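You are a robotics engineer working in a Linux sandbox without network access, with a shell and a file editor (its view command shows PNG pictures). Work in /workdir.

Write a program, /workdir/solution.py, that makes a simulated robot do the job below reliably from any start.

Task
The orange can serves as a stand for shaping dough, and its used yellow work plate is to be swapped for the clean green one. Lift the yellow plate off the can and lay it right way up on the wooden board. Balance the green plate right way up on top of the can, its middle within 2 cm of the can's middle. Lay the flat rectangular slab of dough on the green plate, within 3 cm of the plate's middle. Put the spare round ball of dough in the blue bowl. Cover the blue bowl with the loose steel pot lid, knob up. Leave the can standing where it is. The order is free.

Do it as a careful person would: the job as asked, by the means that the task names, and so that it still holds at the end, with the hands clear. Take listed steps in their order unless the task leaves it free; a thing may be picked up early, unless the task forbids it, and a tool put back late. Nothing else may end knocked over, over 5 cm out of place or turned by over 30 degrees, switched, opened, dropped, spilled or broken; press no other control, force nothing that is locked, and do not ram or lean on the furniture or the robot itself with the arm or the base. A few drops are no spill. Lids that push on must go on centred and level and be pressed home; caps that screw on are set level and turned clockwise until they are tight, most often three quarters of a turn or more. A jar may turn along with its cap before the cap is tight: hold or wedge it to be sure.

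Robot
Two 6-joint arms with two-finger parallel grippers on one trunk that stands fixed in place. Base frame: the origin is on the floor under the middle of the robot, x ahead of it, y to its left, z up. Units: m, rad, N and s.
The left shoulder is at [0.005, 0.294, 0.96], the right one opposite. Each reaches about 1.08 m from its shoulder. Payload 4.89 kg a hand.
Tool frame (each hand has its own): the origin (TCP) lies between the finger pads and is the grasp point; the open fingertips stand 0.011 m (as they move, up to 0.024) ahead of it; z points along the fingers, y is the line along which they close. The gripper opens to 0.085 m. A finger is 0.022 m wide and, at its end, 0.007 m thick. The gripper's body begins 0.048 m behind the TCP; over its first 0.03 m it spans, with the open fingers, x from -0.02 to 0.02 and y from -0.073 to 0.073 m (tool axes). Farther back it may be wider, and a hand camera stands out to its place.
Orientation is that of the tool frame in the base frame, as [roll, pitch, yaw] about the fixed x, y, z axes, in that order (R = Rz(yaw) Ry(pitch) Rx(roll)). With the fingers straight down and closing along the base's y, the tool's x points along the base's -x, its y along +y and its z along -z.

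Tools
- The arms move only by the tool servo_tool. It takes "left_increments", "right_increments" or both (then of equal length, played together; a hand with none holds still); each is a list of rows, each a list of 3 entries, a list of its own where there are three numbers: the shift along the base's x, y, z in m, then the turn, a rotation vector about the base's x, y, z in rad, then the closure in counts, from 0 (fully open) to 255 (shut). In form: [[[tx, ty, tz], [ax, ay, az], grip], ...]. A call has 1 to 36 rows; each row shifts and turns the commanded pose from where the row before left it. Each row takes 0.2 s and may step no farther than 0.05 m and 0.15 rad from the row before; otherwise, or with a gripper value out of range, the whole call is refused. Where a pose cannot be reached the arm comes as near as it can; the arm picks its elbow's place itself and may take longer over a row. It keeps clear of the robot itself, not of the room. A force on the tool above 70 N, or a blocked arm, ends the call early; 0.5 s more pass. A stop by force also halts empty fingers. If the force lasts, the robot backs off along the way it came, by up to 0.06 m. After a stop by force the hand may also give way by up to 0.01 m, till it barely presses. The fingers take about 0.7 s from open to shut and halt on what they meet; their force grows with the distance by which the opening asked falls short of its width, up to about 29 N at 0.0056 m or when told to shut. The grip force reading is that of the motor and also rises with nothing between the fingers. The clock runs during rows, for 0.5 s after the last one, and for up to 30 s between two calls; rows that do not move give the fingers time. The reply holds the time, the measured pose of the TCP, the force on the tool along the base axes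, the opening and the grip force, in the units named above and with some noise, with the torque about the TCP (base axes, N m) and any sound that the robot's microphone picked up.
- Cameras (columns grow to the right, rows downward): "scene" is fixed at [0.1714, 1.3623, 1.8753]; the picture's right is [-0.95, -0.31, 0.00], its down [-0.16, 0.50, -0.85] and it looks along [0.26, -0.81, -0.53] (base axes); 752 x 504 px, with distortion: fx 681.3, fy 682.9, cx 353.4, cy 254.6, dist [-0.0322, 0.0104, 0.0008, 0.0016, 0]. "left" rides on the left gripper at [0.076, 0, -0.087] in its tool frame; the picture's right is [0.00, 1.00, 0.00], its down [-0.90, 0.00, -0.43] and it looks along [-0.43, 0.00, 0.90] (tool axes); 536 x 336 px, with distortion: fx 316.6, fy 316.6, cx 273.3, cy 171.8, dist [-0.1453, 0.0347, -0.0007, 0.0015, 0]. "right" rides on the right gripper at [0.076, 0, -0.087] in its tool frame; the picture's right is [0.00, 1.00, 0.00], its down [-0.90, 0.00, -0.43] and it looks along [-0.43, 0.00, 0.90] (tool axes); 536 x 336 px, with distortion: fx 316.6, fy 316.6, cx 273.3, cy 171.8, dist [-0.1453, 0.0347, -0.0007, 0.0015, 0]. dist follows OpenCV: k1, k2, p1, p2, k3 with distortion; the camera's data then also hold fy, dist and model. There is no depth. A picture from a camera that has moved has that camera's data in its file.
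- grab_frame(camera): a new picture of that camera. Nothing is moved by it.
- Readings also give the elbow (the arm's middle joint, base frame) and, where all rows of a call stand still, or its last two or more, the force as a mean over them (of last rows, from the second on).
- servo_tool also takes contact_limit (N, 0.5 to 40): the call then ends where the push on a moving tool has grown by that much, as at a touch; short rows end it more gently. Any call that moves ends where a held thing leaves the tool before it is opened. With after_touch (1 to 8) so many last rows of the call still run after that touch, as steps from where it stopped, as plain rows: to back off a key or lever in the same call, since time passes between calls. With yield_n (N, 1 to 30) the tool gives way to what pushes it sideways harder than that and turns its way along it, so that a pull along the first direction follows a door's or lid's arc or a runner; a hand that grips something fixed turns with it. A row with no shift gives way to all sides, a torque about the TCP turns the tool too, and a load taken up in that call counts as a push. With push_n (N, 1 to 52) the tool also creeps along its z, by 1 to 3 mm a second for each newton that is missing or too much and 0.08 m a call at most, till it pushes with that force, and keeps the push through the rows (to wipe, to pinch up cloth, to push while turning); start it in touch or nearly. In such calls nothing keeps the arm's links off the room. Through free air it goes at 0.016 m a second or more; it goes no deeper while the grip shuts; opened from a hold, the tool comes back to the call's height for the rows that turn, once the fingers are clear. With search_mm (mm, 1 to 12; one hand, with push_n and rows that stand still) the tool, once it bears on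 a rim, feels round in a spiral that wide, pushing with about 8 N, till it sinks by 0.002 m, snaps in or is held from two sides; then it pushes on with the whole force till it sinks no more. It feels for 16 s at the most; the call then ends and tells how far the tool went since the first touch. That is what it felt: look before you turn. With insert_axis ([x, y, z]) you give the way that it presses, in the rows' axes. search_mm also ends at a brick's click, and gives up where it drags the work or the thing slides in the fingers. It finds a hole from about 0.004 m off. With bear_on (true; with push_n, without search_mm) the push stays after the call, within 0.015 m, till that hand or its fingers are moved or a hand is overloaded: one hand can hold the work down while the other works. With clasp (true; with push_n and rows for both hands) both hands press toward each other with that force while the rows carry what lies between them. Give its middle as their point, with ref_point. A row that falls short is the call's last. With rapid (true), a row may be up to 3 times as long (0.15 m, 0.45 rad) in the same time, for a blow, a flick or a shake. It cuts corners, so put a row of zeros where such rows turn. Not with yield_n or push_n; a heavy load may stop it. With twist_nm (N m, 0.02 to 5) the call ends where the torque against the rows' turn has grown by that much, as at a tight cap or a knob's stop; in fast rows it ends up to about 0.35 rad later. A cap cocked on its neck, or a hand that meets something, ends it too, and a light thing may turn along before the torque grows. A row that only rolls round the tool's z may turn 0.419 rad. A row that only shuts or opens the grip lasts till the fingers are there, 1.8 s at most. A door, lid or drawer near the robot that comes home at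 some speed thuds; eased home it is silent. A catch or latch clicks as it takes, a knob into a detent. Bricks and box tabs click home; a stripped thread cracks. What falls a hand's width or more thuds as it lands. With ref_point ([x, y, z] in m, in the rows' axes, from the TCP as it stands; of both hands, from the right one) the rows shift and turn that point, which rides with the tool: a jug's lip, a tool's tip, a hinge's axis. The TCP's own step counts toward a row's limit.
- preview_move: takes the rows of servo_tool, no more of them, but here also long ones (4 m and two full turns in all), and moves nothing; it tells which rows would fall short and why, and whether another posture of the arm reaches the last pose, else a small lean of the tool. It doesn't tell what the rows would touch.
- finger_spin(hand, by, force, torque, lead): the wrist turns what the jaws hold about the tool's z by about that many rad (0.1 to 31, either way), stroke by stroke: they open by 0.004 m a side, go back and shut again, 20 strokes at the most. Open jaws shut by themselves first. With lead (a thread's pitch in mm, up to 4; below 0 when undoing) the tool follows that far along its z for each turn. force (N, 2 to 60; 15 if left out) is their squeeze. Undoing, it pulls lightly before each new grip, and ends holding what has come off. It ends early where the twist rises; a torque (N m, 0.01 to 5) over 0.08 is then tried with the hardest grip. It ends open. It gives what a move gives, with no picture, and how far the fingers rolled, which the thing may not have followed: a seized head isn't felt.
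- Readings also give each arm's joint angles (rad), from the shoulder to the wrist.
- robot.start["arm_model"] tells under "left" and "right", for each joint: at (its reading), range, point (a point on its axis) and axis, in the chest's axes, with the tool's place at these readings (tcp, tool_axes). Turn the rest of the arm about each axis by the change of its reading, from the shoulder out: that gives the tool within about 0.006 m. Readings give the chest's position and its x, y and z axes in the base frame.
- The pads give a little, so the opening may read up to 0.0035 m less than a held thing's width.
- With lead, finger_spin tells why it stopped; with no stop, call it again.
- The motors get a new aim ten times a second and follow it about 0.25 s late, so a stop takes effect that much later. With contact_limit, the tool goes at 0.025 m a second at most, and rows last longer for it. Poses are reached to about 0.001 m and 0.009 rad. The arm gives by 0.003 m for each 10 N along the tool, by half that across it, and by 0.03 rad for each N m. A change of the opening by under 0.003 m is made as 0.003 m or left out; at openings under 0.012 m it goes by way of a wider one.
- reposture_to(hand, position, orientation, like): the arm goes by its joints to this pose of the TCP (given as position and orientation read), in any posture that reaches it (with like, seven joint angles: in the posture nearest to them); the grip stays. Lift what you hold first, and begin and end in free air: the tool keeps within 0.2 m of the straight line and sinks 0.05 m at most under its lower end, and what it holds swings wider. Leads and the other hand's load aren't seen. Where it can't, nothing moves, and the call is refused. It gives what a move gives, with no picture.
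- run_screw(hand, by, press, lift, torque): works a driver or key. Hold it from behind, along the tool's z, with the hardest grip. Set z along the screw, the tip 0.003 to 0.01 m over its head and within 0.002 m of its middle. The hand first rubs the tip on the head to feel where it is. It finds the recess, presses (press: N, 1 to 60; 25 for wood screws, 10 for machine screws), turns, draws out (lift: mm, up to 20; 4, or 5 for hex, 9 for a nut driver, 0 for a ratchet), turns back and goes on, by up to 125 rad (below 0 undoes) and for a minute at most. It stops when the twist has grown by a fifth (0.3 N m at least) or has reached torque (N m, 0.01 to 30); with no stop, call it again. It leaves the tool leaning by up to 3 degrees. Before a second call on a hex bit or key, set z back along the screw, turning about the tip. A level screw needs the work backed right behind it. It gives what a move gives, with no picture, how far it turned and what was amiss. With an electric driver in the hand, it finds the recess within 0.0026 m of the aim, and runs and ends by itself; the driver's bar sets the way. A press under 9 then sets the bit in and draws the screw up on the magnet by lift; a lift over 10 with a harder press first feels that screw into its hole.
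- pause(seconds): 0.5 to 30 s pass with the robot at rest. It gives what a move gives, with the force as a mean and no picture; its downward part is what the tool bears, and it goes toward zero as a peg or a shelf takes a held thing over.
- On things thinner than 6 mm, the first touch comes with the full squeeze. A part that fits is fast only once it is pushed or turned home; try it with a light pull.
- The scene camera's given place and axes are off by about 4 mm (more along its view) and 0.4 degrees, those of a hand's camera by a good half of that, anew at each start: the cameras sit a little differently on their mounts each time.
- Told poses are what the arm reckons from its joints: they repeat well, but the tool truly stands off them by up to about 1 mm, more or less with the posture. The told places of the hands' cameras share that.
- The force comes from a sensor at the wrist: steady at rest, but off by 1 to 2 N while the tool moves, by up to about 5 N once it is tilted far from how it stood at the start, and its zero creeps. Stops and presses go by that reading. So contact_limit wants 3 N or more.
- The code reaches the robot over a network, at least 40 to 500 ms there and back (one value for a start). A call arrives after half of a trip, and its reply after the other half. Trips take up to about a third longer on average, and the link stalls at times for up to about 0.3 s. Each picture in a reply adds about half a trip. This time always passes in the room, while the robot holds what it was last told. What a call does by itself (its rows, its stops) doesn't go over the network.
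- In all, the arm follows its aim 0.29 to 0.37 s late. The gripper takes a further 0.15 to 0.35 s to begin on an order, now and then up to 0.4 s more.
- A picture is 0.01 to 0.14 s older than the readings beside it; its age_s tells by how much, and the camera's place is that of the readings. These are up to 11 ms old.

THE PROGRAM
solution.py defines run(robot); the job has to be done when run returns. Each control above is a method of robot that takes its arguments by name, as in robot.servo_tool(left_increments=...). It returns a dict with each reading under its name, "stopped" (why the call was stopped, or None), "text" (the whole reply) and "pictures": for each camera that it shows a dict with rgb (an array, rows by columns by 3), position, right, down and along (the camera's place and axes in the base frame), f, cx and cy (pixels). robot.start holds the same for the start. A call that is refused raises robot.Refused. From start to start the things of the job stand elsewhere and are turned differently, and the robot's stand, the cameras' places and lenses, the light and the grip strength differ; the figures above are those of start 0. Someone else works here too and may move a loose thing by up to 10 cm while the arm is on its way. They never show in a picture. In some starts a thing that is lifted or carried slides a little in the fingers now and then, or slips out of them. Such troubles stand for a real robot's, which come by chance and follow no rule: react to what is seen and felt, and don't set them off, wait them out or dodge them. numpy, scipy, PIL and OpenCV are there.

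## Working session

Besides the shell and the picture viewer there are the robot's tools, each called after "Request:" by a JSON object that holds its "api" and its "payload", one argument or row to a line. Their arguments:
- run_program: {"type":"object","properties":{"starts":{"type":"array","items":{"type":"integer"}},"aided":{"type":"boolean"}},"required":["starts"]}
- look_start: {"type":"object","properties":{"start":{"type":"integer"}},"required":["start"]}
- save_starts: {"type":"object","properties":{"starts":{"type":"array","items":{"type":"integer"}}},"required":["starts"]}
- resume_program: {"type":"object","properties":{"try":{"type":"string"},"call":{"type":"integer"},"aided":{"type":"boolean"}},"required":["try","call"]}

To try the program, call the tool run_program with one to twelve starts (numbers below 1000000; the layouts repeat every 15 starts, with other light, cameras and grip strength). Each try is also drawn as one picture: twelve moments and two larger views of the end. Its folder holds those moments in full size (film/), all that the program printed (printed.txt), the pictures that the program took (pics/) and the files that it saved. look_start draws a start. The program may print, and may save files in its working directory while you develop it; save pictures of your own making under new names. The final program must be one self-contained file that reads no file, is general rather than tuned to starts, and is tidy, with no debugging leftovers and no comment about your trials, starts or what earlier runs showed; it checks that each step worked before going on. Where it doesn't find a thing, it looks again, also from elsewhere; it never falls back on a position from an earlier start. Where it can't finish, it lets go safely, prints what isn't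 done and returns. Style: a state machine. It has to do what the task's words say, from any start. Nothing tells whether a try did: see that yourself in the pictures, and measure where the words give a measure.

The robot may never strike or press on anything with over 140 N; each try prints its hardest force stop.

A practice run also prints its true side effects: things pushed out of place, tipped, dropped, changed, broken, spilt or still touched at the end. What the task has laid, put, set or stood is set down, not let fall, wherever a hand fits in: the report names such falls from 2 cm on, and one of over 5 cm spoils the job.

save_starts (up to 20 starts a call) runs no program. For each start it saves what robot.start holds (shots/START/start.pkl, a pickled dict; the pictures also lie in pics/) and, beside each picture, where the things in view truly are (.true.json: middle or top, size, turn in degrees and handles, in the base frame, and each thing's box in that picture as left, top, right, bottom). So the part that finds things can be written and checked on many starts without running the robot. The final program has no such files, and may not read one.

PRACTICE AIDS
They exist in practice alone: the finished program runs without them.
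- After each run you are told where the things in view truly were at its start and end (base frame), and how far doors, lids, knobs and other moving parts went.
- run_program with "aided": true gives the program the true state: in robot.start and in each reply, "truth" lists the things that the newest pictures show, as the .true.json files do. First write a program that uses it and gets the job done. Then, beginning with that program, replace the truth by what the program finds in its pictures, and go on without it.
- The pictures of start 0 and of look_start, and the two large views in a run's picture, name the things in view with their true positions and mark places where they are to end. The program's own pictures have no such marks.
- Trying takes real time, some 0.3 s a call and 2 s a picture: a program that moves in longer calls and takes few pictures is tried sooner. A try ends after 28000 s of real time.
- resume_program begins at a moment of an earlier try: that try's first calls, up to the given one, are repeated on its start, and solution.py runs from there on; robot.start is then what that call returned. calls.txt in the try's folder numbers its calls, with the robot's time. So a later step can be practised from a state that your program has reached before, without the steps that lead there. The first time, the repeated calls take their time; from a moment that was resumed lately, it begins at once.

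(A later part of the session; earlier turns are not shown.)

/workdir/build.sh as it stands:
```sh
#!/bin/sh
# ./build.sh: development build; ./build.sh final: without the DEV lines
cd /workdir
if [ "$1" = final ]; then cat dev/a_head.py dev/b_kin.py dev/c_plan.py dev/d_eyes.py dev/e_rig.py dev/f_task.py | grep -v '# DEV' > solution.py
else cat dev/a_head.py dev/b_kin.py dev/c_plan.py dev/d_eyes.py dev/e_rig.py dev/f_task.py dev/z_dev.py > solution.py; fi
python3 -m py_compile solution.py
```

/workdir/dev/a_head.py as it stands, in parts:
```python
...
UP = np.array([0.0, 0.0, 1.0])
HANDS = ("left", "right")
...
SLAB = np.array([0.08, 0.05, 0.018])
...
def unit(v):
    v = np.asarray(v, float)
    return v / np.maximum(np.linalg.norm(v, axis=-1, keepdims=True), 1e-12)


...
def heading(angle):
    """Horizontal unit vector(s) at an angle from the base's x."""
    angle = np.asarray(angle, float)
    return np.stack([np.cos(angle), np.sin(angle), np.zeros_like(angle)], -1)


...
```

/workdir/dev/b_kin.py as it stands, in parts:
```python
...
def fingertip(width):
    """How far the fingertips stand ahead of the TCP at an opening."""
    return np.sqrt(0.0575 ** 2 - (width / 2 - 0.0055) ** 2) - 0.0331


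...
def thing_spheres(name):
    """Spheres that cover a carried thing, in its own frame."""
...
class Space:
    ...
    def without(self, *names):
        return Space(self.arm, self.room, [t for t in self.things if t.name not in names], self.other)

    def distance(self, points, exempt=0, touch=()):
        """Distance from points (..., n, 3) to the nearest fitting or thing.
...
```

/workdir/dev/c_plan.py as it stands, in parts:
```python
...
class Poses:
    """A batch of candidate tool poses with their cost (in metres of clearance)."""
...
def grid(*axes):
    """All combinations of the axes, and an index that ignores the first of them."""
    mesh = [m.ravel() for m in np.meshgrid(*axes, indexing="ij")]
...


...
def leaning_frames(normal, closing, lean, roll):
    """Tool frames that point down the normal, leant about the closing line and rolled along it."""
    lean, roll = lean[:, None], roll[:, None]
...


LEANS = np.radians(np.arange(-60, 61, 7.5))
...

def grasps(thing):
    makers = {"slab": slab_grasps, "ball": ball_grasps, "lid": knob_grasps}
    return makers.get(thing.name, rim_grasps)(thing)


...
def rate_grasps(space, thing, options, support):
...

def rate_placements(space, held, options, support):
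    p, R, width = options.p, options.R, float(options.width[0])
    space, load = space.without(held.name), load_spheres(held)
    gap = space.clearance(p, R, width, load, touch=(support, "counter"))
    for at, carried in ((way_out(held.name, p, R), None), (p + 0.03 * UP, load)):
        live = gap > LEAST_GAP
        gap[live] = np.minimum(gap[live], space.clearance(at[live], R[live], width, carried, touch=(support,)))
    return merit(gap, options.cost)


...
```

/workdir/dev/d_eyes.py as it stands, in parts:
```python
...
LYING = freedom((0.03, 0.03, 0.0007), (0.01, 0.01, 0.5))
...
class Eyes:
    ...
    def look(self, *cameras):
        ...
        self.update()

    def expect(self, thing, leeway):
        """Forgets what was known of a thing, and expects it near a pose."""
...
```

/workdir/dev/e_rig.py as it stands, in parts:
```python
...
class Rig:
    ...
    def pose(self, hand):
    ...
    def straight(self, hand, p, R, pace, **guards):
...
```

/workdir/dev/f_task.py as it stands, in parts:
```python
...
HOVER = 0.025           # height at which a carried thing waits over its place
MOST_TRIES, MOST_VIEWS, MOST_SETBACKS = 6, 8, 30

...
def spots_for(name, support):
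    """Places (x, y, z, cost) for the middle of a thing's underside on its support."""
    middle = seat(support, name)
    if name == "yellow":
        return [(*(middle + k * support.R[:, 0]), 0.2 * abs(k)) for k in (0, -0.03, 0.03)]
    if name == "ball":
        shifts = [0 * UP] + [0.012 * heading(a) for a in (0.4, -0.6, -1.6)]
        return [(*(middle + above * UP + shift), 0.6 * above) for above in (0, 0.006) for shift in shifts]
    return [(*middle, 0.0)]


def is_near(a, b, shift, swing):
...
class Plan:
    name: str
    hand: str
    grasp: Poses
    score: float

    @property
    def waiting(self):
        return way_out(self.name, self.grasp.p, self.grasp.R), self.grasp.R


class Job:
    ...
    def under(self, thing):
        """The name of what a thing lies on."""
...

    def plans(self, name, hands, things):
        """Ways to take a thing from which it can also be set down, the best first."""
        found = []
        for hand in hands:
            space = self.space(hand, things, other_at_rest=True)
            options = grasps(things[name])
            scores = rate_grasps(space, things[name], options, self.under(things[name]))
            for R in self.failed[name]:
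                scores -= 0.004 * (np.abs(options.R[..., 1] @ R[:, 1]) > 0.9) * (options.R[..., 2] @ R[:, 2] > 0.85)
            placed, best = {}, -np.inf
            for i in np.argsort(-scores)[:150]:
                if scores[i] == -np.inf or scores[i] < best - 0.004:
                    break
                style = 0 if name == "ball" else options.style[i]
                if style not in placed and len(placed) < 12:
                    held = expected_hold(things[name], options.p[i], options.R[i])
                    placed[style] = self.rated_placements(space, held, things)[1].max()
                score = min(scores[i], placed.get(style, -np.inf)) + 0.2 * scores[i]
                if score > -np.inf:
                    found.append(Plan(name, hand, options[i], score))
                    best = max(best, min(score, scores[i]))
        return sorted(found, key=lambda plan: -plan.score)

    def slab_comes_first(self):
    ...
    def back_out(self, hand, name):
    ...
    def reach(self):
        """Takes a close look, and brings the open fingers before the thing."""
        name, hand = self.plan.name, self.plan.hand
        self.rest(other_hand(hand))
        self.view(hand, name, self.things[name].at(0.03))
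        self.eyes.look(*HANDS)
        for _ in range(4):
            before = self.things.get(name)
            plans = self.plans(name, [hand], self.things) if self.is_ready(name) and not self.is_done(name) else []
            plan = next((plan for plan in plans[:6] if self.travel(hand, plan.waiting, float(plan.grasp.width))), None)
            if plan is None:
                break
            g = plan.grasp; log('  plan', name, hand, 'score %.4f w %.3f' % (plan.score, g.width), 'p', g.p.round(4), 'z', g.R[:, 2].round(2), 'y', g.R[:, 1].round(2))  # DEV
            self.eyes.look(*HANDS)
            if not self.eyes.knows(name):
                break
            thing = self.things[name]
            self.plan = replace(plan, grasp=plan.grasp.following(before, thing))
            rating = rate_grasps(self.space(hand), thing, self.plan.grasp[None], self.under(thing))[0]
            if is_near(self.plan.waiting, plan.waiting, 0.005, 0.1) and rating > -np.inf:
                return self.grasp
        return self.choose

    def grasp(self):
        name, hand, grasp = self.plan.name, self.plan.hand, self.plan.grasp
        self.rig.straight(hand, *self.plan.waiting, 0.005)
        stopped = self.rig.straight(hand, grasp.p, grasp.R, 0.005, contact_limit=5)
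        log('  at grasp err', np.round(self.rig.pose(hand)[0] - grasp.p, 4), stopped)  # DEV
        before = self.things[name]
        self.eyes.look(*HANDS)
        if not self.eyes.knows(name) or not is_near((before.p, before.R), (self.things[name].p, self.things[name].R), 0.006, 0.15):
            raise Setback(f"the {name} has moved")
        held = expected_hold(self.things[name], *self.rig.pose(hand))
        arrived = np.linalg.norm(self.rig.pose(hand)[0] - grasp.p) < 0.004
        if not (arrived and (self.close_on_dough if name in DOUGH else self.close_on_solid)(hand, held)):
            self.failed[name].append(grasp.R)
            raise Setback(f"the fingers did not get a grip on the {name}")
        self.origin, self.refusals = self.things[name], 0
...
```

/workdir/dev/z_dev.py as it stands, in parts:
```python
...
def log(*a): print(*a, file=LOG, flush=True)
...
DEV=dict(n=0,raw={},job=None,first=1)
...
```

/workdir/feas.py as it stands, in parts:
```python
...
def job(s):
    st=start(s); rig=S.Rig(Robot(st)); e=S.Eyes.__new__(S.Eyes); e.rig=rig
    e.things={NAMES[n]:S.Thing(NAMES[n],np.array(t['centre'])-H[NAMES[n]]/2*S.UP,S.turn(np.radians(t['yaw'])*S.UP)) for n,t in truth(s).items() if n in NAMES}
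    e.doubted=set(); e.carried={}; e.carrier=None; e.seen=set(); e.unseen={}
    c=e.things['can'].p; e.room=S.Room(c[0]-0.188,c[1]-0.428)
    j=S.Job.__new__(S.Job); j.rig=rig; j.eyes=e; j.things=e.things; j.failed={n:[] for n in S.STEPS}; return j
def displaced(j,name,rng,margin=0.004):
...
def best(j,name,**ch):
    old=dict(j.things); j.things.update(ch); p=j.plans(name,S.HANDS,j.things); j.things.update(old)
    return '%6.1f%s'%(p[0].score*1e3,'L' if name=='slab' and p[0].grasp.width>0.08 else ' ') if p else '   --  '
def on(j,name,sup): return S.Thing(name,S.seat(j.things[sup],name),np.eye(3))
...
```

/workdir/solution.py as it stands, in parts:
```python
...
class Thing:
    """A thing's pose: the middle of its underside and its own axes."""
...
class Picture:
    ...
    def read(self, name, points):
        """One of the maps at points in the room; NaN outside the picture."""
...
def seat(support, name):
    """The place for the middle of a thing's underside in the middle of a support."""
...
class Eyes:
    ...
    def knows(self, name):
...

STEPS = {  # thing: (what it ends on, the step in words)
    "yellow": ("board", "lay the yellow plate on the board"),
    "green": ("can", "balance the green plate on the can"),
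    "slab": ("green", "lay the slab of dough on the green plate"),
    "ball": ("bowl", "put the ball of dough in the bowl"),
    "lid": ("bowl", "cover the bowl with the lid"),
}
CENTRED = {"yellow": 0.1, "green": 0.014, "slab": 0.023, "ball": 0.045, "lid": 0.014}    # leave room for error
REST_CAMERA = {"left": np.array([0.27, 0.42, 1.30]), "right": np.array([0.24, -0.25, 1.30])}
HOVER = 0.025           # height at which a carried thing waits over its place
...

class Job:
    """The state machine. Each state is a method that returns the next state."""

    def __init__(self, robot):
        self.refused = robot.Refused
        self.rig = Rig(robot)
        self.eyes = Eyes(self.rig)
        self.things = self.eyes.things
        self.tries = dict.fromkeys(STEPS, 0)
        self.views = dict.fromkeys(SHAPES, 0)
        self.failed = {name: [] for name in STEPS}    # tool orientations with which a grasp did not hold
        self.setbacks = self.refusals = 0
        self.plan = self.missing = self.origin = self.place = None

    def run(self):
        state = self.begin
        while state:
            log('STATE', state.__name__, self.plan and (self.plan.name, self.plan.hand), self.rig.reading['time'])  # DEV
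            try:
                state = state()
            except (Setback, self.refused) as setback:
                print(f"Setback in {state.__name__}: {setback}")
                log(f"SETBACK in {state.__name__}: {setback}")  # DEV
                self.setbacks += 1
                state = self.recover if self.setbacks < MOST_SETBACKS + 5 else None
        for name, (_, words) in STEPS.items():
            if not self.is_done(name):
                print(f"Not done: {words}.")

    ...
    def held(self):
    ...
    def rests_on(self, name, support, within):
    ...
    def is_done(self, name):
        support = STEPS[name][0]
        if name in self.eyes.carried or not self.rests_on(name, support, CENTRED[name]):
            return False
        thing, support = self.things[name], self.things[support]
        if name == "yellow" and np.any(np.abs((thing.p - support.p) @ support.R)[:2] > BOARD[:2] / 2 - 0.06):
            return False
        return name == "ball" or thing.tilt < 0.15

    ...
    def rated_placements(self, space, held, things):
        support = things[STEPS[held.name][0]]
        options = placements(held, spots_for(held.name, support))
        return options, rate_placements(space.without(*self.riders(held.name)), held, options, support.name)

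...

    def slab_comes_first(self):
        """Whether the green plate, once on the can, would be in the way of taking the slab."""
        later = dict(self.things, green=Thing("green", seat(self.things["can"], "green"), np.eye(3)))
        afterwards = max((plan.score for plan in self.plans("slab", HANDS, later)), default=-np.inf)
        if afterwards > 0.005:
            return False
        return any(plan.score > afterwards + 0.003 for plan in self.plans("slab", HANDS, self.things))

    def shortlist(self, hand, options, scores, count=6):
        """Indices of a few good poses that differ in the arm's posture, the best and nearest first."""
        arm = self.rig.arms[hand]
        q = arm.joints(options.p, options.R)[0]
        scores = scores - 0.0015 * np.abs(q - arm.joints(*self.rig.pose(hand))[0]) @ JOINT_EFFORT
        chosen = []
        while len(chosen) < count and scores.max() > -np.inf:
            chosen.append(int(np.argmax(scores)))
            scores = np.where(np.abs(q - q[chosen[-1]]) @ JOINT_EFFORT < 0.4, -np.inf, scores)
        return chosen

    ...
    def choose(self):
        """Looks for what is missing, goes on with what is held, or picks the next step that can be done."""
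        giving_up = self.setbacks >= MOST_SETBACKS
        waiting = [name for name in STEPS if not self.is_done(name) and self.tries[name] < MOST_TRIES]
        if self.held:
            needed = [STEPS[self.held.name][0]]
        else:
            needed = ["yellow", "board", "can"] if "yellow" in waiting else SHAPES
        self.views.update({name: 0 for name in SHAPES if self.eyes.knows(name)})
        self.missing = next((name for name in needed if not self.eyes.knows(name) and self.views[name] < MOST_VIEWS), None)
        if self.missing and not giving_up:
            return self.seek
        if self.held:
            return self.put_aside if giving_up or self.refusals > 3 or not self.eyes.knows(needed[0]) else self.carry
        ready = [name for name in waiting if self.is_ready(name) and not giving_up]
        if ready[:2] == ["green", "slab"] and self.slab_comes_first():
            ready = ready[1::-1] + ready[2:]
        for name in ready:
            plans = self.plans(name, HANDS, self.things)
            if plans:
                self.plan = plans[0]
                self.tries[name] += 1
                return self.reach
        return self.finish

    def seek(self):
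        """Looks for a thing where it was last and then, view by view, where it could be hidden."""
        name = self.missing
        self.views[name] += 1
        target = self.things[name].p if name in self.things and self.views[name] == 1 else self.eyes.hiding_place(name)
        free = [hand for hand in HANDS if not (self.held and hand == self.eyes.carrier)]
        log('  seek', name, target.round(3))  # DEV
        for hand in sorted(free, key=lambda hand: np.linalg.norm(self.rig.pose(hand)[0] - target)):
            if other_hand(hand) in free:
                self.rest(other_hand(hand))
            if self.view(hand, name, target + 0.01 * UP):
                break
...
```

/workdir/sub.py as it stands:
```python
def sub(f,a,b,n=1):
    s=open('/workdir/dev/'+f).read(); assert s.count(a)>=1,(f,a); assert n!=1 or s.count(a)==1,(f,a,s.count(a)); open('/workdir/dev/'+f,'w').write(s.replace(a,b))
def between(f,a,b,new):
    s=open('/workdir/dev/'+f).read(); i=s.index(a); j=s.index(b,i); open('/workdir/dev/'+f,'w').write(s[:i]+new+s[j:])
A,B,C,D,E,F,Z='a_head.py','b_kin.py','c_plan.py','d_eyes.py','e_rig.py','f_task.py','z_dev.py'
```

```bash
cd /workdir && cp -r dev dev_bak2 && python3 - <<'EOF'
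from sub import *
sub(C,'''def grasps(thing):''','''def pushing_poses(slab, ahead):
    """Poses of the shut fingers just behind the slab, to push it along one of its axes."""
    spin, lean, roll, style = grid(np.arange(4) * np.pi / 2, LEANS, np.radians([-45, -30, -15, 0, 15, 30, 45]))
    R = leaning_frames(UP, heading(spin) @ slab.R.T, lean, roll)
    height = 0.003 + 0.011 * np.abs(R[:, 2, 0]) + 0.007 * np.abs(R[:, 2, 1])
    tip = slab.p - (np.abs(ahead @ slab.R) @ SLAB / 2 + 0.016) * ahead + height[:, None] * UP
    poses = Poses(tip - fingertip(0) * R[..., 2], R, 0.004 * (lean ** 2 + roll ** 2), style, 0 * lean)
    return poses[(R[..., 2] @ ahead > -0.3) & (R[:, 2, 2] < -0.45)]


def grasps(thing):''')
sub(C,'''def rate_placements(''','''def rate_pushes(space, slab, options, push):
    space, body = space.without("slab"), thing_spheres("slab")
    swept = slab.p + body[:, :3] @ slab.R.T + np.linspace(0.1, 1.1, 6)[:, None, None] * push
    if space.distance(swept, len(body), ("counter",)).min() < 0.011 or swept[..., 0].min() < space.room.front + 0.02:
        return np.full(len(options.p), -np.inf)
    return np.min([rate_grasps(space, slab, replace(options, p=options.p + part * push), "counter")
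                   for part in np.linspace(0, 1, 4)], axis=0)


def rate_placements(''')
sub(F,'''    score: float

    @property''','''    score: float
    push: np.ndarray = None    # set where the thing is to be pushed by so much rather than taken

    @property''')
sub(F,'''    def plans(self, name, hands, things):
        """Ways to take a thing from which it can also be set down, the best first."""
        found = []''','''    def plans(self, name, hands, things):
        """Ways to go on with a thing, the best first. A slab that is hemmed in is first pushed clear."""
        found = self.takings(name, hands, things)
        if name == "slab" and max((plan.score for plan in found), default=-np.inf) < -NUDGE_COST:
            found += self.nudges(hands, things)
        return sorted(found, key=lambda plan: -plan.score)

    def nudges(self, hands, things):
        """Ways to push the slab over the counter to where it can be taken."""
        slab, found = things["slab"], []
        for ahead, far in product(heading(np.arange(4) * np.pi / 2) @ slab.R.T, (0.025, 0.05, 0.08, 0.11)):
            options, push = pushing_poses(slab, ahead), (far + 0.008) * ahead
            rated = {hand: rate_pushes(self.space(hand, things, other_at_rest=True), slab, options, push) for hand in hands}
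            if max(map(np.max, rated.values())) > -np.inf and self.under(slab) == "counter":
                later = self.takings("slab", HANDS, dict(things, slab=replace(slab, p=slab.p + far * ahead)))
                then = max((plan.score for plan in later), default=-np.inf) - 0.03 * far
                found += [Plan("slab", hand, options[i], min(scores[i], then) + 0.2 * scores[i] - NUDGE_COST, push)
                          for hand, scores in rated.items() for i in np.argsort(-scores)[:2]]
        return [plan for plan in found if plan.score > -np.inf]

    def takings(self, name, hands, things):
        """Ways to take a thing from which it can also be set down."""
        found = []''')
sub(F,'''                    best = max(best, min(score, scores[i]))
        return sorted(found, key=lambda plan: -plan.score)''','''                    best = max(best, min(score, scores[i]))
        return found''')
sub(F,'''MOST_TRIES,''','''NUDGE_COST = 0.012      # the clearance that it is worth to spare a push
MOST_TRIES,''') if False else None
sub(F,'''MOST_TRIES, MOST_VIEWS, MOST_SETBACKS =''','''NUDGE_COST = 0.01       # how much clearance it is worth to do without a push
MOST_TRIES, MOST_VIEWS, MOST_SETBACKS =''')
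sub(F,"for above in (0, 0.006) for shift","for above in (0, 0.006, 0.014) for shift")
sub(F,'''            if is_near(self.plan.waiting, plan.waiting, 0.005, 0.1) and rating > -np.inf:
                return self.grasp
        return self.choose
''','''            if is_near(self.plan.waiting, plan.waiting, 0.005, 0.1) and rating > -np.inf:
                return self.grasp if plan.push is None else self.nudge
        return self.choose

    def nudge(self):
        """Lowers the shut fingers behind the slab and pushes it gently."""
        hand, start, slab = self.plan.hand, self.plan.grasp, self.things["slab"]
        self.rig.straight(hand, *self.plan.waiting, 0.005)
        stopped = (self.rig.straight(hand, start.p, start.R, 0.005, contact_limit=4)
                   or self.rig.straight(hand, start.p + self.plan.push, start.R, 0.005, contact_limit=5))
        p, ahead = self.rig.pose(hand)[0], unit(self.plan.push)
        log('  nudged', (p - start.p).round(3), stopped)  # DEV
        self.eyes.expect(replace(slab, p=slab.p + max((p - start.p) @ ahead - 0.008, 0) * ahead), 0.1 * LYING)
        self.rig.straight(hand, p - 0.004 * ahead, start.R, 0.005)
        self.back_out(hand, "slab")
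        self.eyes.look(*HANDS)
        return self.choose
''')
EOF
sed -i "s/'L' if name=='slab' and p\[0\].grasp.width>0.08 else ' '/'P' if p[0].push is not None else 'L' if name=='slab' and p[0].grasp.width>0.08 else ' '/" feas.py
(OMP_NUM_THREADS=1 python3 feas.py slab 1 5 > /tmp/f1.txt &) ; OMP_NUM_THREADS=1 python3 feas.py slab 0 5;  sleep 15; cat /tmp/f1.txt
```

```text
 0 |(0.12 -0.26)  -4.2   11.5  |(0.10 -0.18)   0.3L   7.7  |(0.17 -0.29)  12.6   11.2  |(0.15 -0.33)   9.2    9.2  |(0.20 -0.31)  -6.2   -6.2 
 1 |(0.05 -0.10)   5.6  -19.9P |(0.11 -0.11)  14.9   11.1  |(-0.02 -0.08)   0.3P  -2.9  |(0.05 -0.15)  12.1    4.8  |(-0.03 -0.14)  -0.7P   --  
 2 |(0.06 -0.10)   5.0    --   |(0.05 -0.15)  14.4    7.2  |(-0.02 -0.13)  -9.8P   --   |(0.11 -0.14)   8.6   11.6  |(0.09 -0.14)   8.6   11.1 
 3 |(0.01 -0.11)  -3.7L  -9.1P |(0.10 -0.06)  11.3    --   |(0.08 -0.11)  14.4   11.0  |(0.08 -0.15)   0.0L  11.1  |(-0.05 -0.09)   6.5   10.7 
 4 |(0.10 -0.16)  10.4   11.1  |(0.04 -0.15)  -5.2    8.6  |(0.14 -0.19)   8.0    8.0  |(0.09 -0.22)   --     5.5  |(0.05 -0.09)  14.0    --  
 5 |(0.08 -0.16)  12.7   11.2  |(0.16 -0.19)  -7.8   -7.8  |(0.08 -0.22)   3.3    5.8  |(0.03 -0.14)   6.5    1.9  |(0.10 -0.10)  13.1    8.6 
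 6 |(-0.04 -0.11)   1.8    3.9  |(-0.09 -0.09)  10.7   11.4  |(0.04 -0.10)   3.2    --   |(0.02 -0.12)  -3.4P  -7.6P |(0.04 -0.17)  -3.5L  -1.2L
 7 |(0.11 -0.15)  13.2   11.6  |(0.07 -0.23)   --     --   |(0.06 -0.10)   4.7   -7.5  |(0.18 -0.21)  -7.7   -5.9L |(0.15 -0.22)   8.4    8.4 
 8 |(0.13 -0.26)   4.7   11.4  |(0.20 -0.28) -11.0P -11.0P |(0.17 -0.31)   7.2    7.2  |(0.08 -0.24)   --   -12.6  |(0.06 -0.25)   --     --  
 9 |(0.05 -0.10)  14.0   -7.2  |(0.12 -0.05)   4.9    2.2  |(-0.00 -0.08)  -9.0L -15.6  |(-0.00 -0.13)  -0.5P  -4.1P |(0.06 -0.15)   2.2   11.2 
10 |(0.10 -0.20)   9.9   11.5  |(0.07 -0.27)   --   -25.8P |(0.12 -0.27)   --   -11.3L |(0.19 -0.19)   6.7    2.9  |(0.16 -0.23)  -0.4L   2.8 
11 |(0.08 -0.10)  14.8   -1.3  |(0.05 -0.14)   0.5   -2.4  |(0.11 -0.18)  14.0   11.6  |(0.02 -0.14)   7.1    5.6  |(0.01 -0.11)  12.0    8.6 
12 |(0.08 -0.36)   9.1   11.6  |(0.17 -0.35)  -8.1    --   |(0.02 -0.33)   --     0.5  |(0.16 -0.30)   8.2    8.2  |(0.13 -0.32)  11.8   11.0 
13 |(0.01 -0.36) -13.2L  -0.4L |(0.08 -0.32)   --   -10.3P |(0.09 -0.34)   --     --   |(0.02 -0.31)   --   -11.3L |(0.07 -0.33)   --   -18.5P
14 |(0.10 -0.14)  11.4   11.6  |(0.01 -0.10)  -2.9L -13.6P |(0.05 -0.10)  11.4    --   |(0.04 -0.09)   5.9    --   |(0.03 -0.10)   1.0    --  
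146.43076395988464
 0 |(0.12 -0.26)  -4.2   11.5  |(0.19 -0.23)  -4.2   -4.2  |(0.07 -0.18)  -7.8P   0.4L |(0.15 -0.30)  11.4   11.1  |(0.17 -0.31)   7.9    7.4 
 1 |(0.05 -0.10)   5.6  -19.9P |(-0.01 -0.11)  -7.8P   --   |(0.08 -0.19)   6.4   11.6  |(-0.03 -0.10)  -6.8L   --   |(0.11 -0.12)  14.9   11.6 
 2 |(0.06 -0.10)   5.0    --   |(0.10 -0.17)   8.1   11.1  |(0.07 -0.19)  11.1   11.0  |(0.11 -0.14)   8.6   11.6  |(-0.03 -0.12)  -7.8L   --  
 3 |(0.01 -0.11)  -3.7L  -9.1P |(0.01 -0.16) -13.1L -10.9L |(0.08 -0.16)   0.1L  11.0  |(-0.04 -0.12)   4.5    5.2  |(0.10 -0.09)  13.9   11.3 
 4 |(0.10 -0.16)  10.4   11.1  |(0.09 -0.26)   --   -25.7P |(0.11 -0.08)  14.7    8.4  |(0.14 -0.19)   8.0    8.0  |(0.06 -0.11)  14.4    3.1 
 5 |(0.08 -0.16)  12.7   11.2  |(0.03 -0.14)   4.0   -1.5  |(0.01 -0.13)  11.3    4.7  |(0.15 -0.21)  14.1   11.5  |(0.10 -0.09)  14.6   -2.9L
 6 |(-0.04 -0.11)   1.8    3.9  |(-0.09 -0.08)  14.7   11.3  |(-0.12 -0.11)  14.2   11.7  |(-0.10 -0.07)  14.9   11.4  |(0.04 -0.10)   4.2    --  
 7 |(0.11 -0.15)  13.2   11.6  |(0.07 -0.07)  12.9    --   |(0.08 -0.09)   8.6   -7.9  |(0.13 -0.20)  11.7   11.1  |(0.11 -0.08)   8.0   -3.4 
 8 |(0.13 -0.26)   4.7   11.4  |(0.19 -0.22)  -6.9   -6.9  |(0.06 -0.30)   --     --   |(0.20 -0.24) -11.7  -13.3  |(0.19 -0.34)   4.0    4.0 
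 9 |(0.05 -0.10)  14.0   -7.2  |(0.02 -0.06)  -7.5L   --   |(-0.00 -0.10)  -9.0L -18.0P |(0.10 -0.05)   7.8    --   |(0.10 -0.07)  14.8  -11.0L
10 |(0.10 -0.20)   9.9   11.5  |(0.15 -0.25)  -7.0L  -1.0L |(0.18 -0.18)   0.5   -1.4  |(0.12 -0.25) -23.2P  -1.9  |(0.16 -0.18)   6.8   10.8 
11 |(0.08 -0.10)  14.8   -1.3  |(0.03 -0.14)  13.3    9.5  |(0.05 -0.15)   6.5    0.8  |(0.06 -0.19)  10.7    6.6  |(0.03 -0.10)  11.5   -3.7 
12 |(0.08 -0.36)   9.1   11.6  |(0.03 -0.33)   --     5.1  |(0.09 -0.30)   0.0L   0.3L |(0.13 -0.33)  11.2   11.1  |(0.12 -0.30)   4.2   11.1 
13 |(0.01 -0.36) -13.2L  -0.4L |(0.07 -0.35)   --   -20.2P |(0.05 -0.33)   --   -12.0L |(0.07 -0.36)   --   -24.2P |(-0.01 -0.31)   --   -15.5L
14 |(0.10 -0.14)  11.4   11.6  |(0.07 -0.21)   --     3.9  |(0.06 -0.11)  14.4   -4.8  |(0.08 -0.08)  14.6   -4.2  |(0.14 -0.22)  -0.4L  -0.4L
122.00255799293518
```

```bash
cd /workdir && python3 - <<'EOF'
from sub import *
between(F,'    def slab_comes_first(self):','    def shortlist(','''    def slab_prospect(self, support=None):
        """The score of the best plan for the slab, with the green plate where it is or on a support."""
        green = Thing("green", seat(self.things[support], "green"), np.eye(3)) if support else self.things["green"]
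        return best_score(self.plans("slab", HANDS, dict(self.things, green=green)))

    def slab_comes_first(self):
        """Whether the green plate, once on the can, would be in the way of taking the slab."""
        afterwards = self.slab_prospect("can")
        return afterwards < 0.005 and self.slab_prospect() > afterwards + 0.003

''')
sub(F,'''class Job:''','''def best_score(plans):
    return max((plan.score for plan in plans), default=-np.inf)


class Job:''')
sub(F,"max((plan.score for plan in found), default=-np.inf) < -NUDGE_COST","best_score(found) < -NUDGE_COST")
sub(F,"then = max((plan.score for plan in later), default=-np.inf) - 0.03 * far","then = best_score(later) - 0.03 * far")
s=open('dev/'+F).read()
s=s.replace("STEPS[name][0]","self.supports[name]").replace("STEPS[held.name][0]","self.supports[held.name]").replace("STEPS[self.held.name][0]","self.supports[self.held.name]")
open('dev/'+F,'w').write(s)
between(F,'STEPS = {','CENTRED','''STEPS = {
    "yellow": "lay the yellow plate on the board",
    "green": "balance the green plate on the can",
    "slab": "lay the slab of dough on the green plate",
    "ball": "put the ball of dough in the bowl",
    "lid": "cover the bowl with the lid",
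}
SUPPORTS = {"yellow": "board", "green": "can", "slab": "green", "ball": "bowl", "lid": "bowl"}
''')
sub(F,"        self.tries = dict.fromkeys(STEPS, 0)\n","        self.supports = dict(SUPPORTS)\n        self.tries = dict.fromkeys(STEPS, 0)\n")
sub(F,'''        for name, (_, words) in STEPS.items():''','''        self.supports = SUPPORTS
        for name, words in STEPS.items():''')
sub(F,'''        giving_up = self.setbacks >= MOST_SETBACKS
''','''        giving_up = self.setbacks >= MOST_SETBACKS
        if self.is_done("slab") or self.tries["slab"] >= MOST_TRIES:
            self.supports["green"] = "can"
''')
sub(F,'''                return self.reach
        return self.finish
''','''                return self.reach
            if name == "slab":
                return self.make_room
        return self.finish

    def make_room(self):
        """With no way to the slab, sends the green plate back onto the bowl if that opens one."""
        bowl_is_open = self.eyes.knows("bowl") and not self.rests_on("lid", "bowl", 0.1)
        if self.supports["green"] == "can" and bowl_is_open and self.slab_prospect("bowl") > -np.inf:
            self.supports["green"] = "bowl"
        else:
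            self.tries["slab"] = MOST_TRIES
        return self.choose
''')
EOF
sed -i 's/j.failed={/j.supports=dict(S.SUPPORTS); j.failed={/' feas.py t1.py; ./build.sh; grep -n "STEPS\[" solution.py
```

```text
(no output)
```

Request:
{"api": "run_program", "payload": {
  "starts": [1,3,4,6,7,8],
  "aided": true
}}

```text
start 1: the program ran to its end; ended at 395 s after 268 calls; force stops 0; side effects: none; picture: runs/016_start1/film.png
truly, at the start (base frame, m): fruit plate middle [0.68, 0.03, 1.026], turned -90.0 degrees; wooden board middle [0.635, 0.242, 0.908], turned -82.0 degrees; bread plate middle [0.65, -0.2, 0.964], turned -90.0 degrees; peach can middle [0.68, 0.03, 0.957], turned -90.0 degrees; dough slab middle [0.728, -0.066, 0.909], turned -166.0 degrees; dough ball middle [0.857, -0.077, 0.917], turned -91.0 degrees; soup bowl middle [0.65, -0.2, 0.931], turned -90.0 degrees; pot lid middle [0.845, 0.09, 0.922], turned -90.0 degrees; wooden spoon middle [0.947, -0.148, 1.05], turned -162.0 degrees; spatula middle [0.933, 0.236, 1.039], turned -126.0 degrees; spatula middle [0.942, 0.295, 1.027], turned -141.0 degrees
truly, at the end (base frame, m): fruit plate middle [0.638, 0.241, 0.927], turned -57.0 degrees; wooden board middle [0.635, 0.242, 0.908], turned -82.0 degrees; bread plate middle [0.682, 0.028, 1.026], turned -90.0 degrees; peach can middle [0.68, 0.03, 0.957], turned -90.0 degrees; dough slab middle [0.683, 0.028, 1.033], turned -45.0 degrees; soup bowl middle [0.65, -0.2, 0.931], turned -90.0 degrees; pot lid middle [0.653, -0.2, 0.984], turned -123.0 degrees; oven function knob middle [0.491, -0.528, 1.18], turned to 0.0 degrees (shut 0.0, open 120.0); silicone pot grip middle [0.45, -0.493, 1.051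], turned -90.0 degrees; strainer middle [0.7, -0.373, 1.291], turned -90.0 degrees; silicone pot grip middle [0.45, -0.576, 1.051], turned -90.0 degrees
truly, parts that move: oven function knob turns from 0 (shut) to 120 (open) degrees: 0 at the start, 0 to 0 on the way, 0 at the end; utensil unit top drawer slides from 0 (shut) to 430 (open) mm: 0 at the start, 0 to 0 on the way, 0 at the end; front right gas knob turns from 0 (shut) to 180 (open) degrees: 0 at the start, 0 to 0 on the way, 0 at the end; oven door turns from 0 (shut) to 88 (open) degrees: -0 at the start, -0 to -0 on the way, -0 at the end; utensil unit second drawer slides from 0 (shut) to 430 (open) mm: 0 at the start, 0 to 0 on the way, 0 at the end
Setback in lift: stopped in row 5 (right hand): the held thing left the tool; the commanded pose is now the measured one
Setback in carry: the slab has slipped out

start 3: the program ran to its end; ended at 348 s after 222 calls; force stops 0; side effects: none; picture: runs/016_start3/film.png
truly, at the start (base frame, m): fruit plate middle [0.68, -0.02, 1.026], turned -90.0 degrees; wooden board middle [0.66, 0.2, 0.908], turned 0.0 degrees; bread plate middle [0.65, -0.25, 0.964], turned -90.0 degrees; peach can middle [0.68, -0.02, 0.957], turned -90.0 degrees; dough slab middle [0.695, -0.127, 0.909], turned -8.0 degrees; dough ball middle [0.857, -0.127, 0.917], turned -91.0 degrees; soup bowl middle [0.65, -0.25, 0.931], turned -90.0 degrees; pot lid middle [0.845, 0.04, 0.922], turned -90.0 degrees; strainer middle [0.7, -0.423, 1.291], turned -90.0 degrees; silicone pot grip middle [0.45, -0.542, 1.051], turned -90.0 degrees; silicone pot grip middle [0.45, -0.626, 1.051], turned -90.0 degrees; tea strainer middle [0.87, -0.434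, 1.279], turned -90.0 degrees; microwave door middle [0.428, -0.686, 1.391], turned to 0.0 degrees (shut 0.0, open 100.0)
truly, at the end (base frame, m): fruit plate middle [0.659, 0.204, 0.927], turned -67.0 degrees; wooden board middle [0.656, 0.203, 0.908], turned 0.0 degrees; bread plate middle [0.68, -0.019, 1.026], turned -89.0 degrees; peach can middle [0.68, -0.02, 0.957], turned -90.0 degrees; dough slab middle [0.678, -0.018, 1.033], turned -104.0 degrees; soup bowl middle [0.65, -0.25, 0.931], turned -90.0 degrees; pot lid middle [0.652, -0.248, 0.984], turned -99.0 degrees; oven function knob middle [0.491, -0.577, 1.18], turned to 0.0 degrees (shut 0.0, open 120.0); silicone pot grip middle [0.45, -0.542, 1.051], turned -90.0 degrees; strainer middle [0.7, -0.423, 1.291], turned -90.0 degrees
truly, parts that move: microwave door turns from 0 (shut) to 100 (open) degrees: 0 at the start, 0 to 0 on the way, 0 at the end; oven function knob turns from 0 (shut) to 120 (open) degrees: 0 at the start, 0 to 0 on the way, 0 at the end; utensil unit top drawer slides from 0 (shut) to 430 (open) mm: 0 at the start, 0 to 0 on the way, 0 at the end; front right gas knob turns from 0 (shut) to 180 (open) degrees: 0 at the start, 0 to 0 on the way, 0 at the end; utensil unit second drawer slides from 0 (shut) to 430 (open) mm: 0 at the start, 0 to 0 on the way, 0 at the end; oven door turns from 0 (shut) to 88 (open) degrees: -0 at the start, -0 to -0 on the way, -0 at the end

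start 4: the program ran to its end; ended at 551 s after 330 calls; force stops 0; side effects: dough slab broken; picture: runs/016_start4/film.png
truly, at the start (base frame, m): fruit plate middle [0.68, -0.07, 1.026], turned -90.0 degrees; wooden board middle [0.603, 0.166, 0.908], turned 2.0 degrees; bread plate middle [0.65, -0.3, 0.964], turned -90.0 degrees; peach can middle [0.68, -0.07, 0.957], turned -90.0 degrees; dough slab middle [0.778, -0.235, 0.909], turned -1.0 degrees; dough ball middle [0.857, -0.177, 0.917], turned -91.0 degrees; soup bowl middle [0.65, -0.3, 0.931], turned -90.0 degrees; pot lid middle [0.845, -0.01, 0.922], turned -90.0 degrees; strainer middle [0.7, -0.473, 1.291], turned -90.0 degrees; oven function knob middle [0.491, -0.628, 1.18], turned to 0.0 degrees (shut 0.0, open 120.0); silicone pot grip middle [0.45, -0.593, 1.051], turned -90.0 degrees; silicone pot grip middle [0.45, -0.676, 1.051], turned -90.0 degrees; tea strainer middle [0.87, -0.485, 1.279], turned -90.0 degrees
truly, at the end (base frame, m): fruit plate middle [0.602, 0.168, 0.927], turned -63.0 degrees; wooden board middle [0.603, 0.166, 0.908], turned 2.0 degrees; bread plate middle [0.682, -0.074, 1.026], turned -81.0 degrees; peach can middle [0.682, -0.075, 0.957], turned -90.0 degrees; dough slab middle [0.68, -0.073, 1.033], turned 15.0 degrees; soup bowl middle [0.652, -0.301, 0.931], turned -90.0 degrees; pot lid middle [0.653, -0.299, 0.984], turned 160.0 degrees; strainer middle [0.7, -0.473, 1.291], turned -90.0 degrees; silicone pot grip middle [0.45, -0.593, 1.051], turned -90.0 degrees; oven function knob middle [0.491, -0.628, 1.18], turned to 0.0 degrees (shut 0.0, open 120.0)
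truly, parts that move: oven function knob turns from 0 (shut) to 120 (open) degrees: 0 at the start, 0 to 0 on the way, 0 at the end; kettle whistle turns from 0 (shut) to 70 (open) degrees: -0 at the start, -0 to -0 on the way, -0 at the end; front right gas knob turns from 0 (shut) to 180 (open) degrees: 0 at the start, 0 to 0 on the way, 0 at the end; back right gas knob turns from 0 (shut) to 180 (open) degrees: 0 at the start, 0 to 0 on the way, 0 at the end; back middle gas knob turns from 0 (shut) to 180 (open) degrees: 0 at the start, 0 to 0 on the way, 0 at the end; utensil unit top drawer slides from 0 (shut) to 430 (open) mm: 0 at the start, 0 to 0 on the way, 0 at the end; oven door turns from 0 (shut) to 88 (open) degrees: -0 at the start, -0 to -0 on the way, -0 at the end
Setback in carry: the way ahead is no longer clear
Setback in lift: stopped in row 5 (left hand): the held thing left the tool; the commanded pose is now the measured one
Setback in carry: stopped in row 8 (right hand): the held thing left the tool; the commanded pose is now the measured one
Not done: put the ball of dough in the bowl.

start 6: the program ran to its end; ended at 291 s after 179 calls; force stops 0; side effects: none; picture: runs/016_start6/film.png
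truly, at the start (base frame, m): fruit plate middle [0.73, 0.03, 1.026], turned -90.0 degrees; wooden board middle [0.71, 0.25, 0.908], turned 0.0 degrees; bread plate middle [0.7, -0.2, 0.964], turned -90.0 degrees; peach can middle [0.73, 0.03, 0.957], turned -90.0 degrees; dough slab middle [0.694, -0.078, 0.909], turned 175.0 degrees; dough ball middle [0.907, -0.077, 0.917], turned -91.0 degrees; soup bowl middle [0.7, -0.2, 0.931], turned -90.0 degrees; pot lid middle [0.895, 0.09, 0.922], turned -90.0 degrees; silicone pot grip middle [0.5, -0.492, 1.051], turned -90.0 degrees; strainer middle [0.75, -0.373, 1.291], turned -90.0 degrees; silicone pot grip middle [0.5, -0.575, 1.051], turned -90.0 degrees
truly, at the end (base frame, m): fruit plate middle [0.709, 0.252, 0.927], turned -52.0 degrees; wooden board middle [0.708, 0.252, 0.908], turned 0.0 degrees; bread plate middle [0.73, 0.03, 1.026], turned -80.0 degrees; peach can middle [0.73, 0.03, 0.957], turned -90.0 degrees; dough slab middle [0.732, 0.033, 1.033], turned -172.0 degrees; soup bowl middle [0.7, -0.2, 0.931], turned -90.0 degrees; pot lid middle [0.7, -0.2, 0.984], turned -107.0 degrees; oven function knob middle [0.541, -0.527, 1.18], turned to 0.0 degrees (shut 0.0, open 120.0); silicone pot grip middle [0.5, -0.492, 1.051], turned -90.0 degrees; strainer middle [0.75, -0.373, 1.291], turned -90.0 degrees
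truly, parts that move: oven function knob turns from 0 (shut) to 120 (open) degrees: 0 at the start, 0 to 0 on the way, 0 at the end; utensil unit top drawer slides from 0 (shut) to 430 (open) mm: 0 at the start, 0 to 0 on the way, 0 at the end; kettle whistle turns from 0 (shut) to 70 (open) degrees: -0 at the start, -0 to -0 on the way, -0 at the end; front right gas knob turns from 0 (shut) to 180 (open) degrees: 0 at the start, 0 to 0 on the way, 0 at the end; utensil unit second drawer slides from 0 (shut) to 430 (open) mm: 0 at the start, 0 to 0 on the way, 0 at the end

start 7: the program ran to its end; ended at 619 s after 309 calls; force stops 0; side effects: dough ball broken; dough slab broken; picture: runs/016_start7/film.png
truly, at the start (base frame, m): fruit plate middle [0.73, -0.02, 1.026], turned -90.0 degrees; wooden board middle [0.71, 0.2, 0.908], turned 0.0 degrees; bread plate middle [0.7, -0.25, 0.964], turned -90.0 degrees; peach can middle [0.73, -0.02, 0.957], turned -90.0 degrees; dough slab middle [0.839, -0.173, 0.909], turned -92.0 degrees; dough ball middle [0.907, -0.127, 0.917], turned -91.0 degrees; soup bowl middle [0.7, -0.25, 0.931], turned -90.0 degrees; pot lid middle [0.895, 0.04, 0.922], turned -90.0 degrees; oven function knob middle [0.541, -0.577, 1.18], turned to 0.0 degrees (shut 0.0, open 120.0); strainer middle [0.75, -0.423, 1.291], turned -90.0 degrees; silicone pot grip middle [0.5, -0.542, 1.051], turned -90.0 degrees; silicone pot grip middle [0.5, -0.625, 1.051], turned -90.0 degrees; microwave door middle [0.478, -0.686, 1.391], turned to 0.0 degrees (shut 0.0, open 100.0)
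truly, at the end (base frame, m): fruit plate middle [0.712, 0.201, 0.927], turned -78.0 degrees; wooden board middle [0.71, 0.2, 0.908], turned 0.0 degrees; bread plate middle [0.732, -0.02, 1.026], turned -87.0 degrees; peach can middle [0.73, -0.02, 0.957], turned -90.0 degrees; dough slab middle [0.727, -0.021, 1.033], turned -98.0 degrees; dough ball middle [0.808, -0.232, 0.917], turned 108.0 degrees; soup bowl middle [0.7, -0.25, 0.931], turned -90.0 degrees; pot lid middle [0.895, 0.04, 0.922], turned -90.0 degrees; silicone pot grip middle [0.5, -0.542, 1.051], turned -90.0 degrees; oven function knob middle [0.541, -0.577, 1.18], turned to 0.0 degrees (shut 0.0, open 120.0)
truly, parts that move: oven function knob turns from 0 (shut) to 120 (open) degrees: 0 at the start, 0 to 0 on the way, 0 at the end; microwave door turns from 0 (shut) to 100 (open) degrees: 0 at the start, 0 to 0 on the way, 0 at the end; utensil unit top drawer slides from 0 (shut) to 430 (open) mm: 0 at the start, 0 to 0 on the way, 0 at the end; kettle whistle turns from 0 (shut) to 70 (open) degrees: -0 at the start, -0 to -0 on the way, -0 at the end; front right gas knob turns from 0 (shut) to 180 (open) degrees: 0 at the start, 0 to 0 on the way, 0 at the end; oven door turns from 0 (shut) to 88 (open) degrees: -0 at the start, -0 to -0 on the way, -0 at the end; utensil unit second drawer slides from 0 (shut) to 430 (open) mm: 0 at the start, 0 to 0 on the way, 0 at the end
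Setback in grasp: the fingers did not get a grip on the slab
Setback in grasp: the fingers did not get a grip on the slab
Setback in carry: the way ahead is no longer clear
Setback in carry: stopped in row 12 (right hand): the held thing left the tool; the commanded pose is now the measured one
Setback in grasp: the fingers did not get a grip on the ball
Setback in grasp: the fingers did not get a grip on the ball
Setback in carry: the ball has slipped out
Setback in grasp: the fingers did not get a grip on the ball
Setback in grasp: the fingers did not get a grip on the ball
Not done: put the ball of dough in the bowl.
Not done: cover the bowl with the lid.

start 8: the program ran to its end; ended at 345 s after 204 calls; force stops 0; side effects: dough slab broken; picture: runs/016_start8/film.png
truly, at the start (base frame, m): fruit plate middle [0.73, -0.02, 1.026], turned -90.0 degrees; wooden board middle [0.71, 0.2, 0.908], turned 0.0 degrees; bread plate middle [0.7, -0.25, 0.964], turned -90.0 degrees; peach can middle [0.73, -0.02, 0.957], turned -90.0 degrees; dough slab middle [0.861, -0.278, 0.909], turned 92.0 degrees; dough ball middle [0.907, -0.127, 0.917], turned -91.0 degrees; soup bowl middle [0.7, -0.25, 0.931], turned -90.0 degrees; pot lid middle [0.895, 0.04, 0.922], turned -90.0 degrees; strainer middle [0.75, -0.423, 1.291], turned -90.0 degrees; oven function knob middle [0.541, -0.578, 1.18], turned to 0.0 degrees (shut 0.0, open 120.0); silicone pot grip middle [0.5, -0.543, 1.051], turned -90.0 degrees; silicone pot grip middle [0.5, -0.626, 1.051], turned -90.0 degrees
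truly, at the end (base frame, m): fruit plate middle [0.706, 0.193, 0.927], turned -39.0 degrees; wooden board middle [0.71, 0.2, 0.908], turned 0.0 degrees; bread plate middle [0.73, -0.02, 1.026], turned -81.0 degrees; peach can middle [0.73, -0.02, 0.957], turned -90.0 degrees; dough slab middle [0.731, -0.018, 1.033], turned 113.0 degrees; soup bowl middle [0.701, -0.253, 0.931], turned -91.0 degrees; pot lid middle [0.702, -0.253, 0.984], turned -102.0 degrees; silicone pot grip middle [0.5, -0.543, 1.051], turned -90.0 degrees; oven function knob middle [0.541, -0.578, 1.18], turned to 0.0 degrees (shut 0.0, open 120.0)
truly, parts that move: oven function knob turns from 0 (shut) to 120 (open) degrees: 0 at the start, 0 to 0 on the way, 0 at the end; utensil unit top drawer slides from 0 (shut) to 430 (open) mm: 0 at the start, 0 to 0 on the way, 0 at the end; utensil unit second drawer slides from 0 (shut) to 430 (open) mm: 0 at the start, 0 to 0 on the way, 0 at the end
```

```bash
cd /workdir; for s in 8 4; do echo "== $s"; awk '/STATE reach \(.slab/{p=1} /STATE reach \(.(ball|lid|green)/{p=0} p' runs/016_start$s/log.txt | grep -v "travel\|rrt\|STATE choose" | sed 's/ yel:.*bal:/ bal:/' | cut -c1-150; done
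```

```text
== 8
STATE reach ('slab', 'right') 104.6
  look 44 lr 0.1s bal:2+ sla:2+
  plan slab right score 0.0113 w 0.070 p [ 0.8589 -0.27    0.9269] z [ 0.02 -0.5  -0.87] y [-1.   -0.05 -0.  ]
  look 46 lr 0.1s bal:2. sla:1+
STATE grasp ('slab', 'right') 124.4
  at grasp err [ 0.0002  0.0007 -0.0002] None
  look 48 lr 0.1s bal:2. sla:1+
    squeeze 0.0445 0.0448 1.8
    squeeze 0.041 0.0416 5.6
STATE lift ('slab', 'right') 133.9
  lift [0. 0. 0.] [0.0281 0.0281]
  look 50 lr 0.1s bal:2. sla:3+h(0)
  hold slab [-0.0052  0.0026  0.0278] tilt 0.7 seen True w 0.0416 ff 4.8
STATE carry ('slab', 'right') 135.7
  look 52 lr 0.1s bal:2. sla:3+h(0)
  hold slab [-0.0066  0.0018  0.0281] tilt 0.9 seen True w 0.0416 ff 5.1
  look 54 lr 0.2s bal:2+ sla:1+h(0)
  hold slab [-0.0053  0.0008  0.029 ] tilt 4.1 seen True w 0.0416 ff 5.7
  look 56 lr 0.1s bal:2+ sla:2+h(0)
  hold slab [-0.0034  0.0025  0.0285] tilt 13.1 seen True w 0.0416 ff 4.6
  place score 0.0053 p [ 0.7281 -0.0114  1.0518] z [ 0.15 -0.36 -0.92]
STATE set_down ('slab', 'right') 145.4
  down err [-0.0004  0.0001  0.0003] F [0.5, -0.7, 1.5] w 0.0384 stopped in row 9 (right hand): the force on the tool changed by as much as was asked;
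  look 58 lr 0.3s bal:3+ sla:3+h(0)
  hold slab [-0.0009  0.0028  0.0273] tilt 21.4 seen True w 0.0384 ff 22.8
STATE release ('slab', 'right') 150.7
    found slab [ 0.737 -0.025  1.019] adrift 0.96 [('l', 0.85, 0.87), ('r', 0.85, 0.95)]
  look 60 lr 0.9s bal:3+ sla:2+
STATE reach ('slab', 'left') 154.7
  look 62 lr 0.2s bal:3+ sla:1+
  plan slab left score 0.0095 w 0.070 p [ 0.7338 -0.0148  1.0508] z [-0.12 -0.2  -0.97] y [ 0.9   0.39 -0.2 ]
    mistaken slab
    found slab [ 0.743 -0.013  1.018] adrift 1.0 [('l', 0.75, 0.77), ('r', 0.87, 0.87)]
  look 64 lr 1.6s bal:-- sla:2+
STATE seek ('slab', 'left') 175.9
  seek ball [ 0.76  -0.108  0.9  ]
    found ball [ 0.905 -0.125  0.9  ]  1.73 [('r', 0.73, 0.73), ('s', 1.0, 1.0)]
  look 67 lrs 1.8s bal:2+ sla:1+
== 4
STATE reach ('slab', 'right') 158.2
  look 61 lr 0.1s bal:1+ sla:1+
  plan slab right score 0.0109 w 0.070 p [ 0.7776 -0.2333  0.9262] z [-0.01 -0.07 -1.  ] y [ 0.02  1.   -0.07]
  look 63 lr 0.1s bal:0+ sla:1+
STATE grasp ('slab', 'right') 177.0
  at grasp err [-0.0004 -0.0011 -0.0001] None
  look 65 lr 0.1s bal:0+ sla:1+
    squeeze 0.0445 0.0454 0.8
    squeeze 0.041 0.0407 2.2
STATE lift ('slab', 'right') 188.5
  lift [0. 0. 0.] [0.0199 0.0199]
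  look 67 lr 0.2s bal:0+ sla:2+h(3)
  hold slab [-0.0003 -0.0025  0.0266] tilt 3.9 seen True w 0.0407 ff 1.9
STATE carry ('slab', 'right') 190.2
  look 69 lr 0.1s bal:1+ sla:3+h(3)
  hold slab [ 0.0002 -0.0019  0.0276] tilt 4.6 seen True w 0.0407 ff 1.9
  look 71 lr 0.1s bal:1+ sla:2+h(1)
  hold slab [-0.0023 -0.0021  0.0284] tilt 1.1 seen True w 0.0407 ff 0.9
  place score 0.0089 p [ 0.6793 -0.0731  1.0527] z [-0.01 -0.   -1.  ]
STATE set_down ('slab', 'right') 197.5
  down err [-0.0008 -0.0001 -0.0042] F [0.4, 0.2, -0.2] w 0.0407 stopped in row 9 (right hand): the force on the tool changed by as much as was asked;
  look 73 lr 0.1s bal:1+ sla:3+h(0)
  hold slab [-0.0029 -0.0008  0.0254] tilt 5.1 seen True w 0.0407 ff 1.4
STATE release ('slab', 'right') 201.8
  look 75 lr 0.8s bal:1+ sla:1+
```

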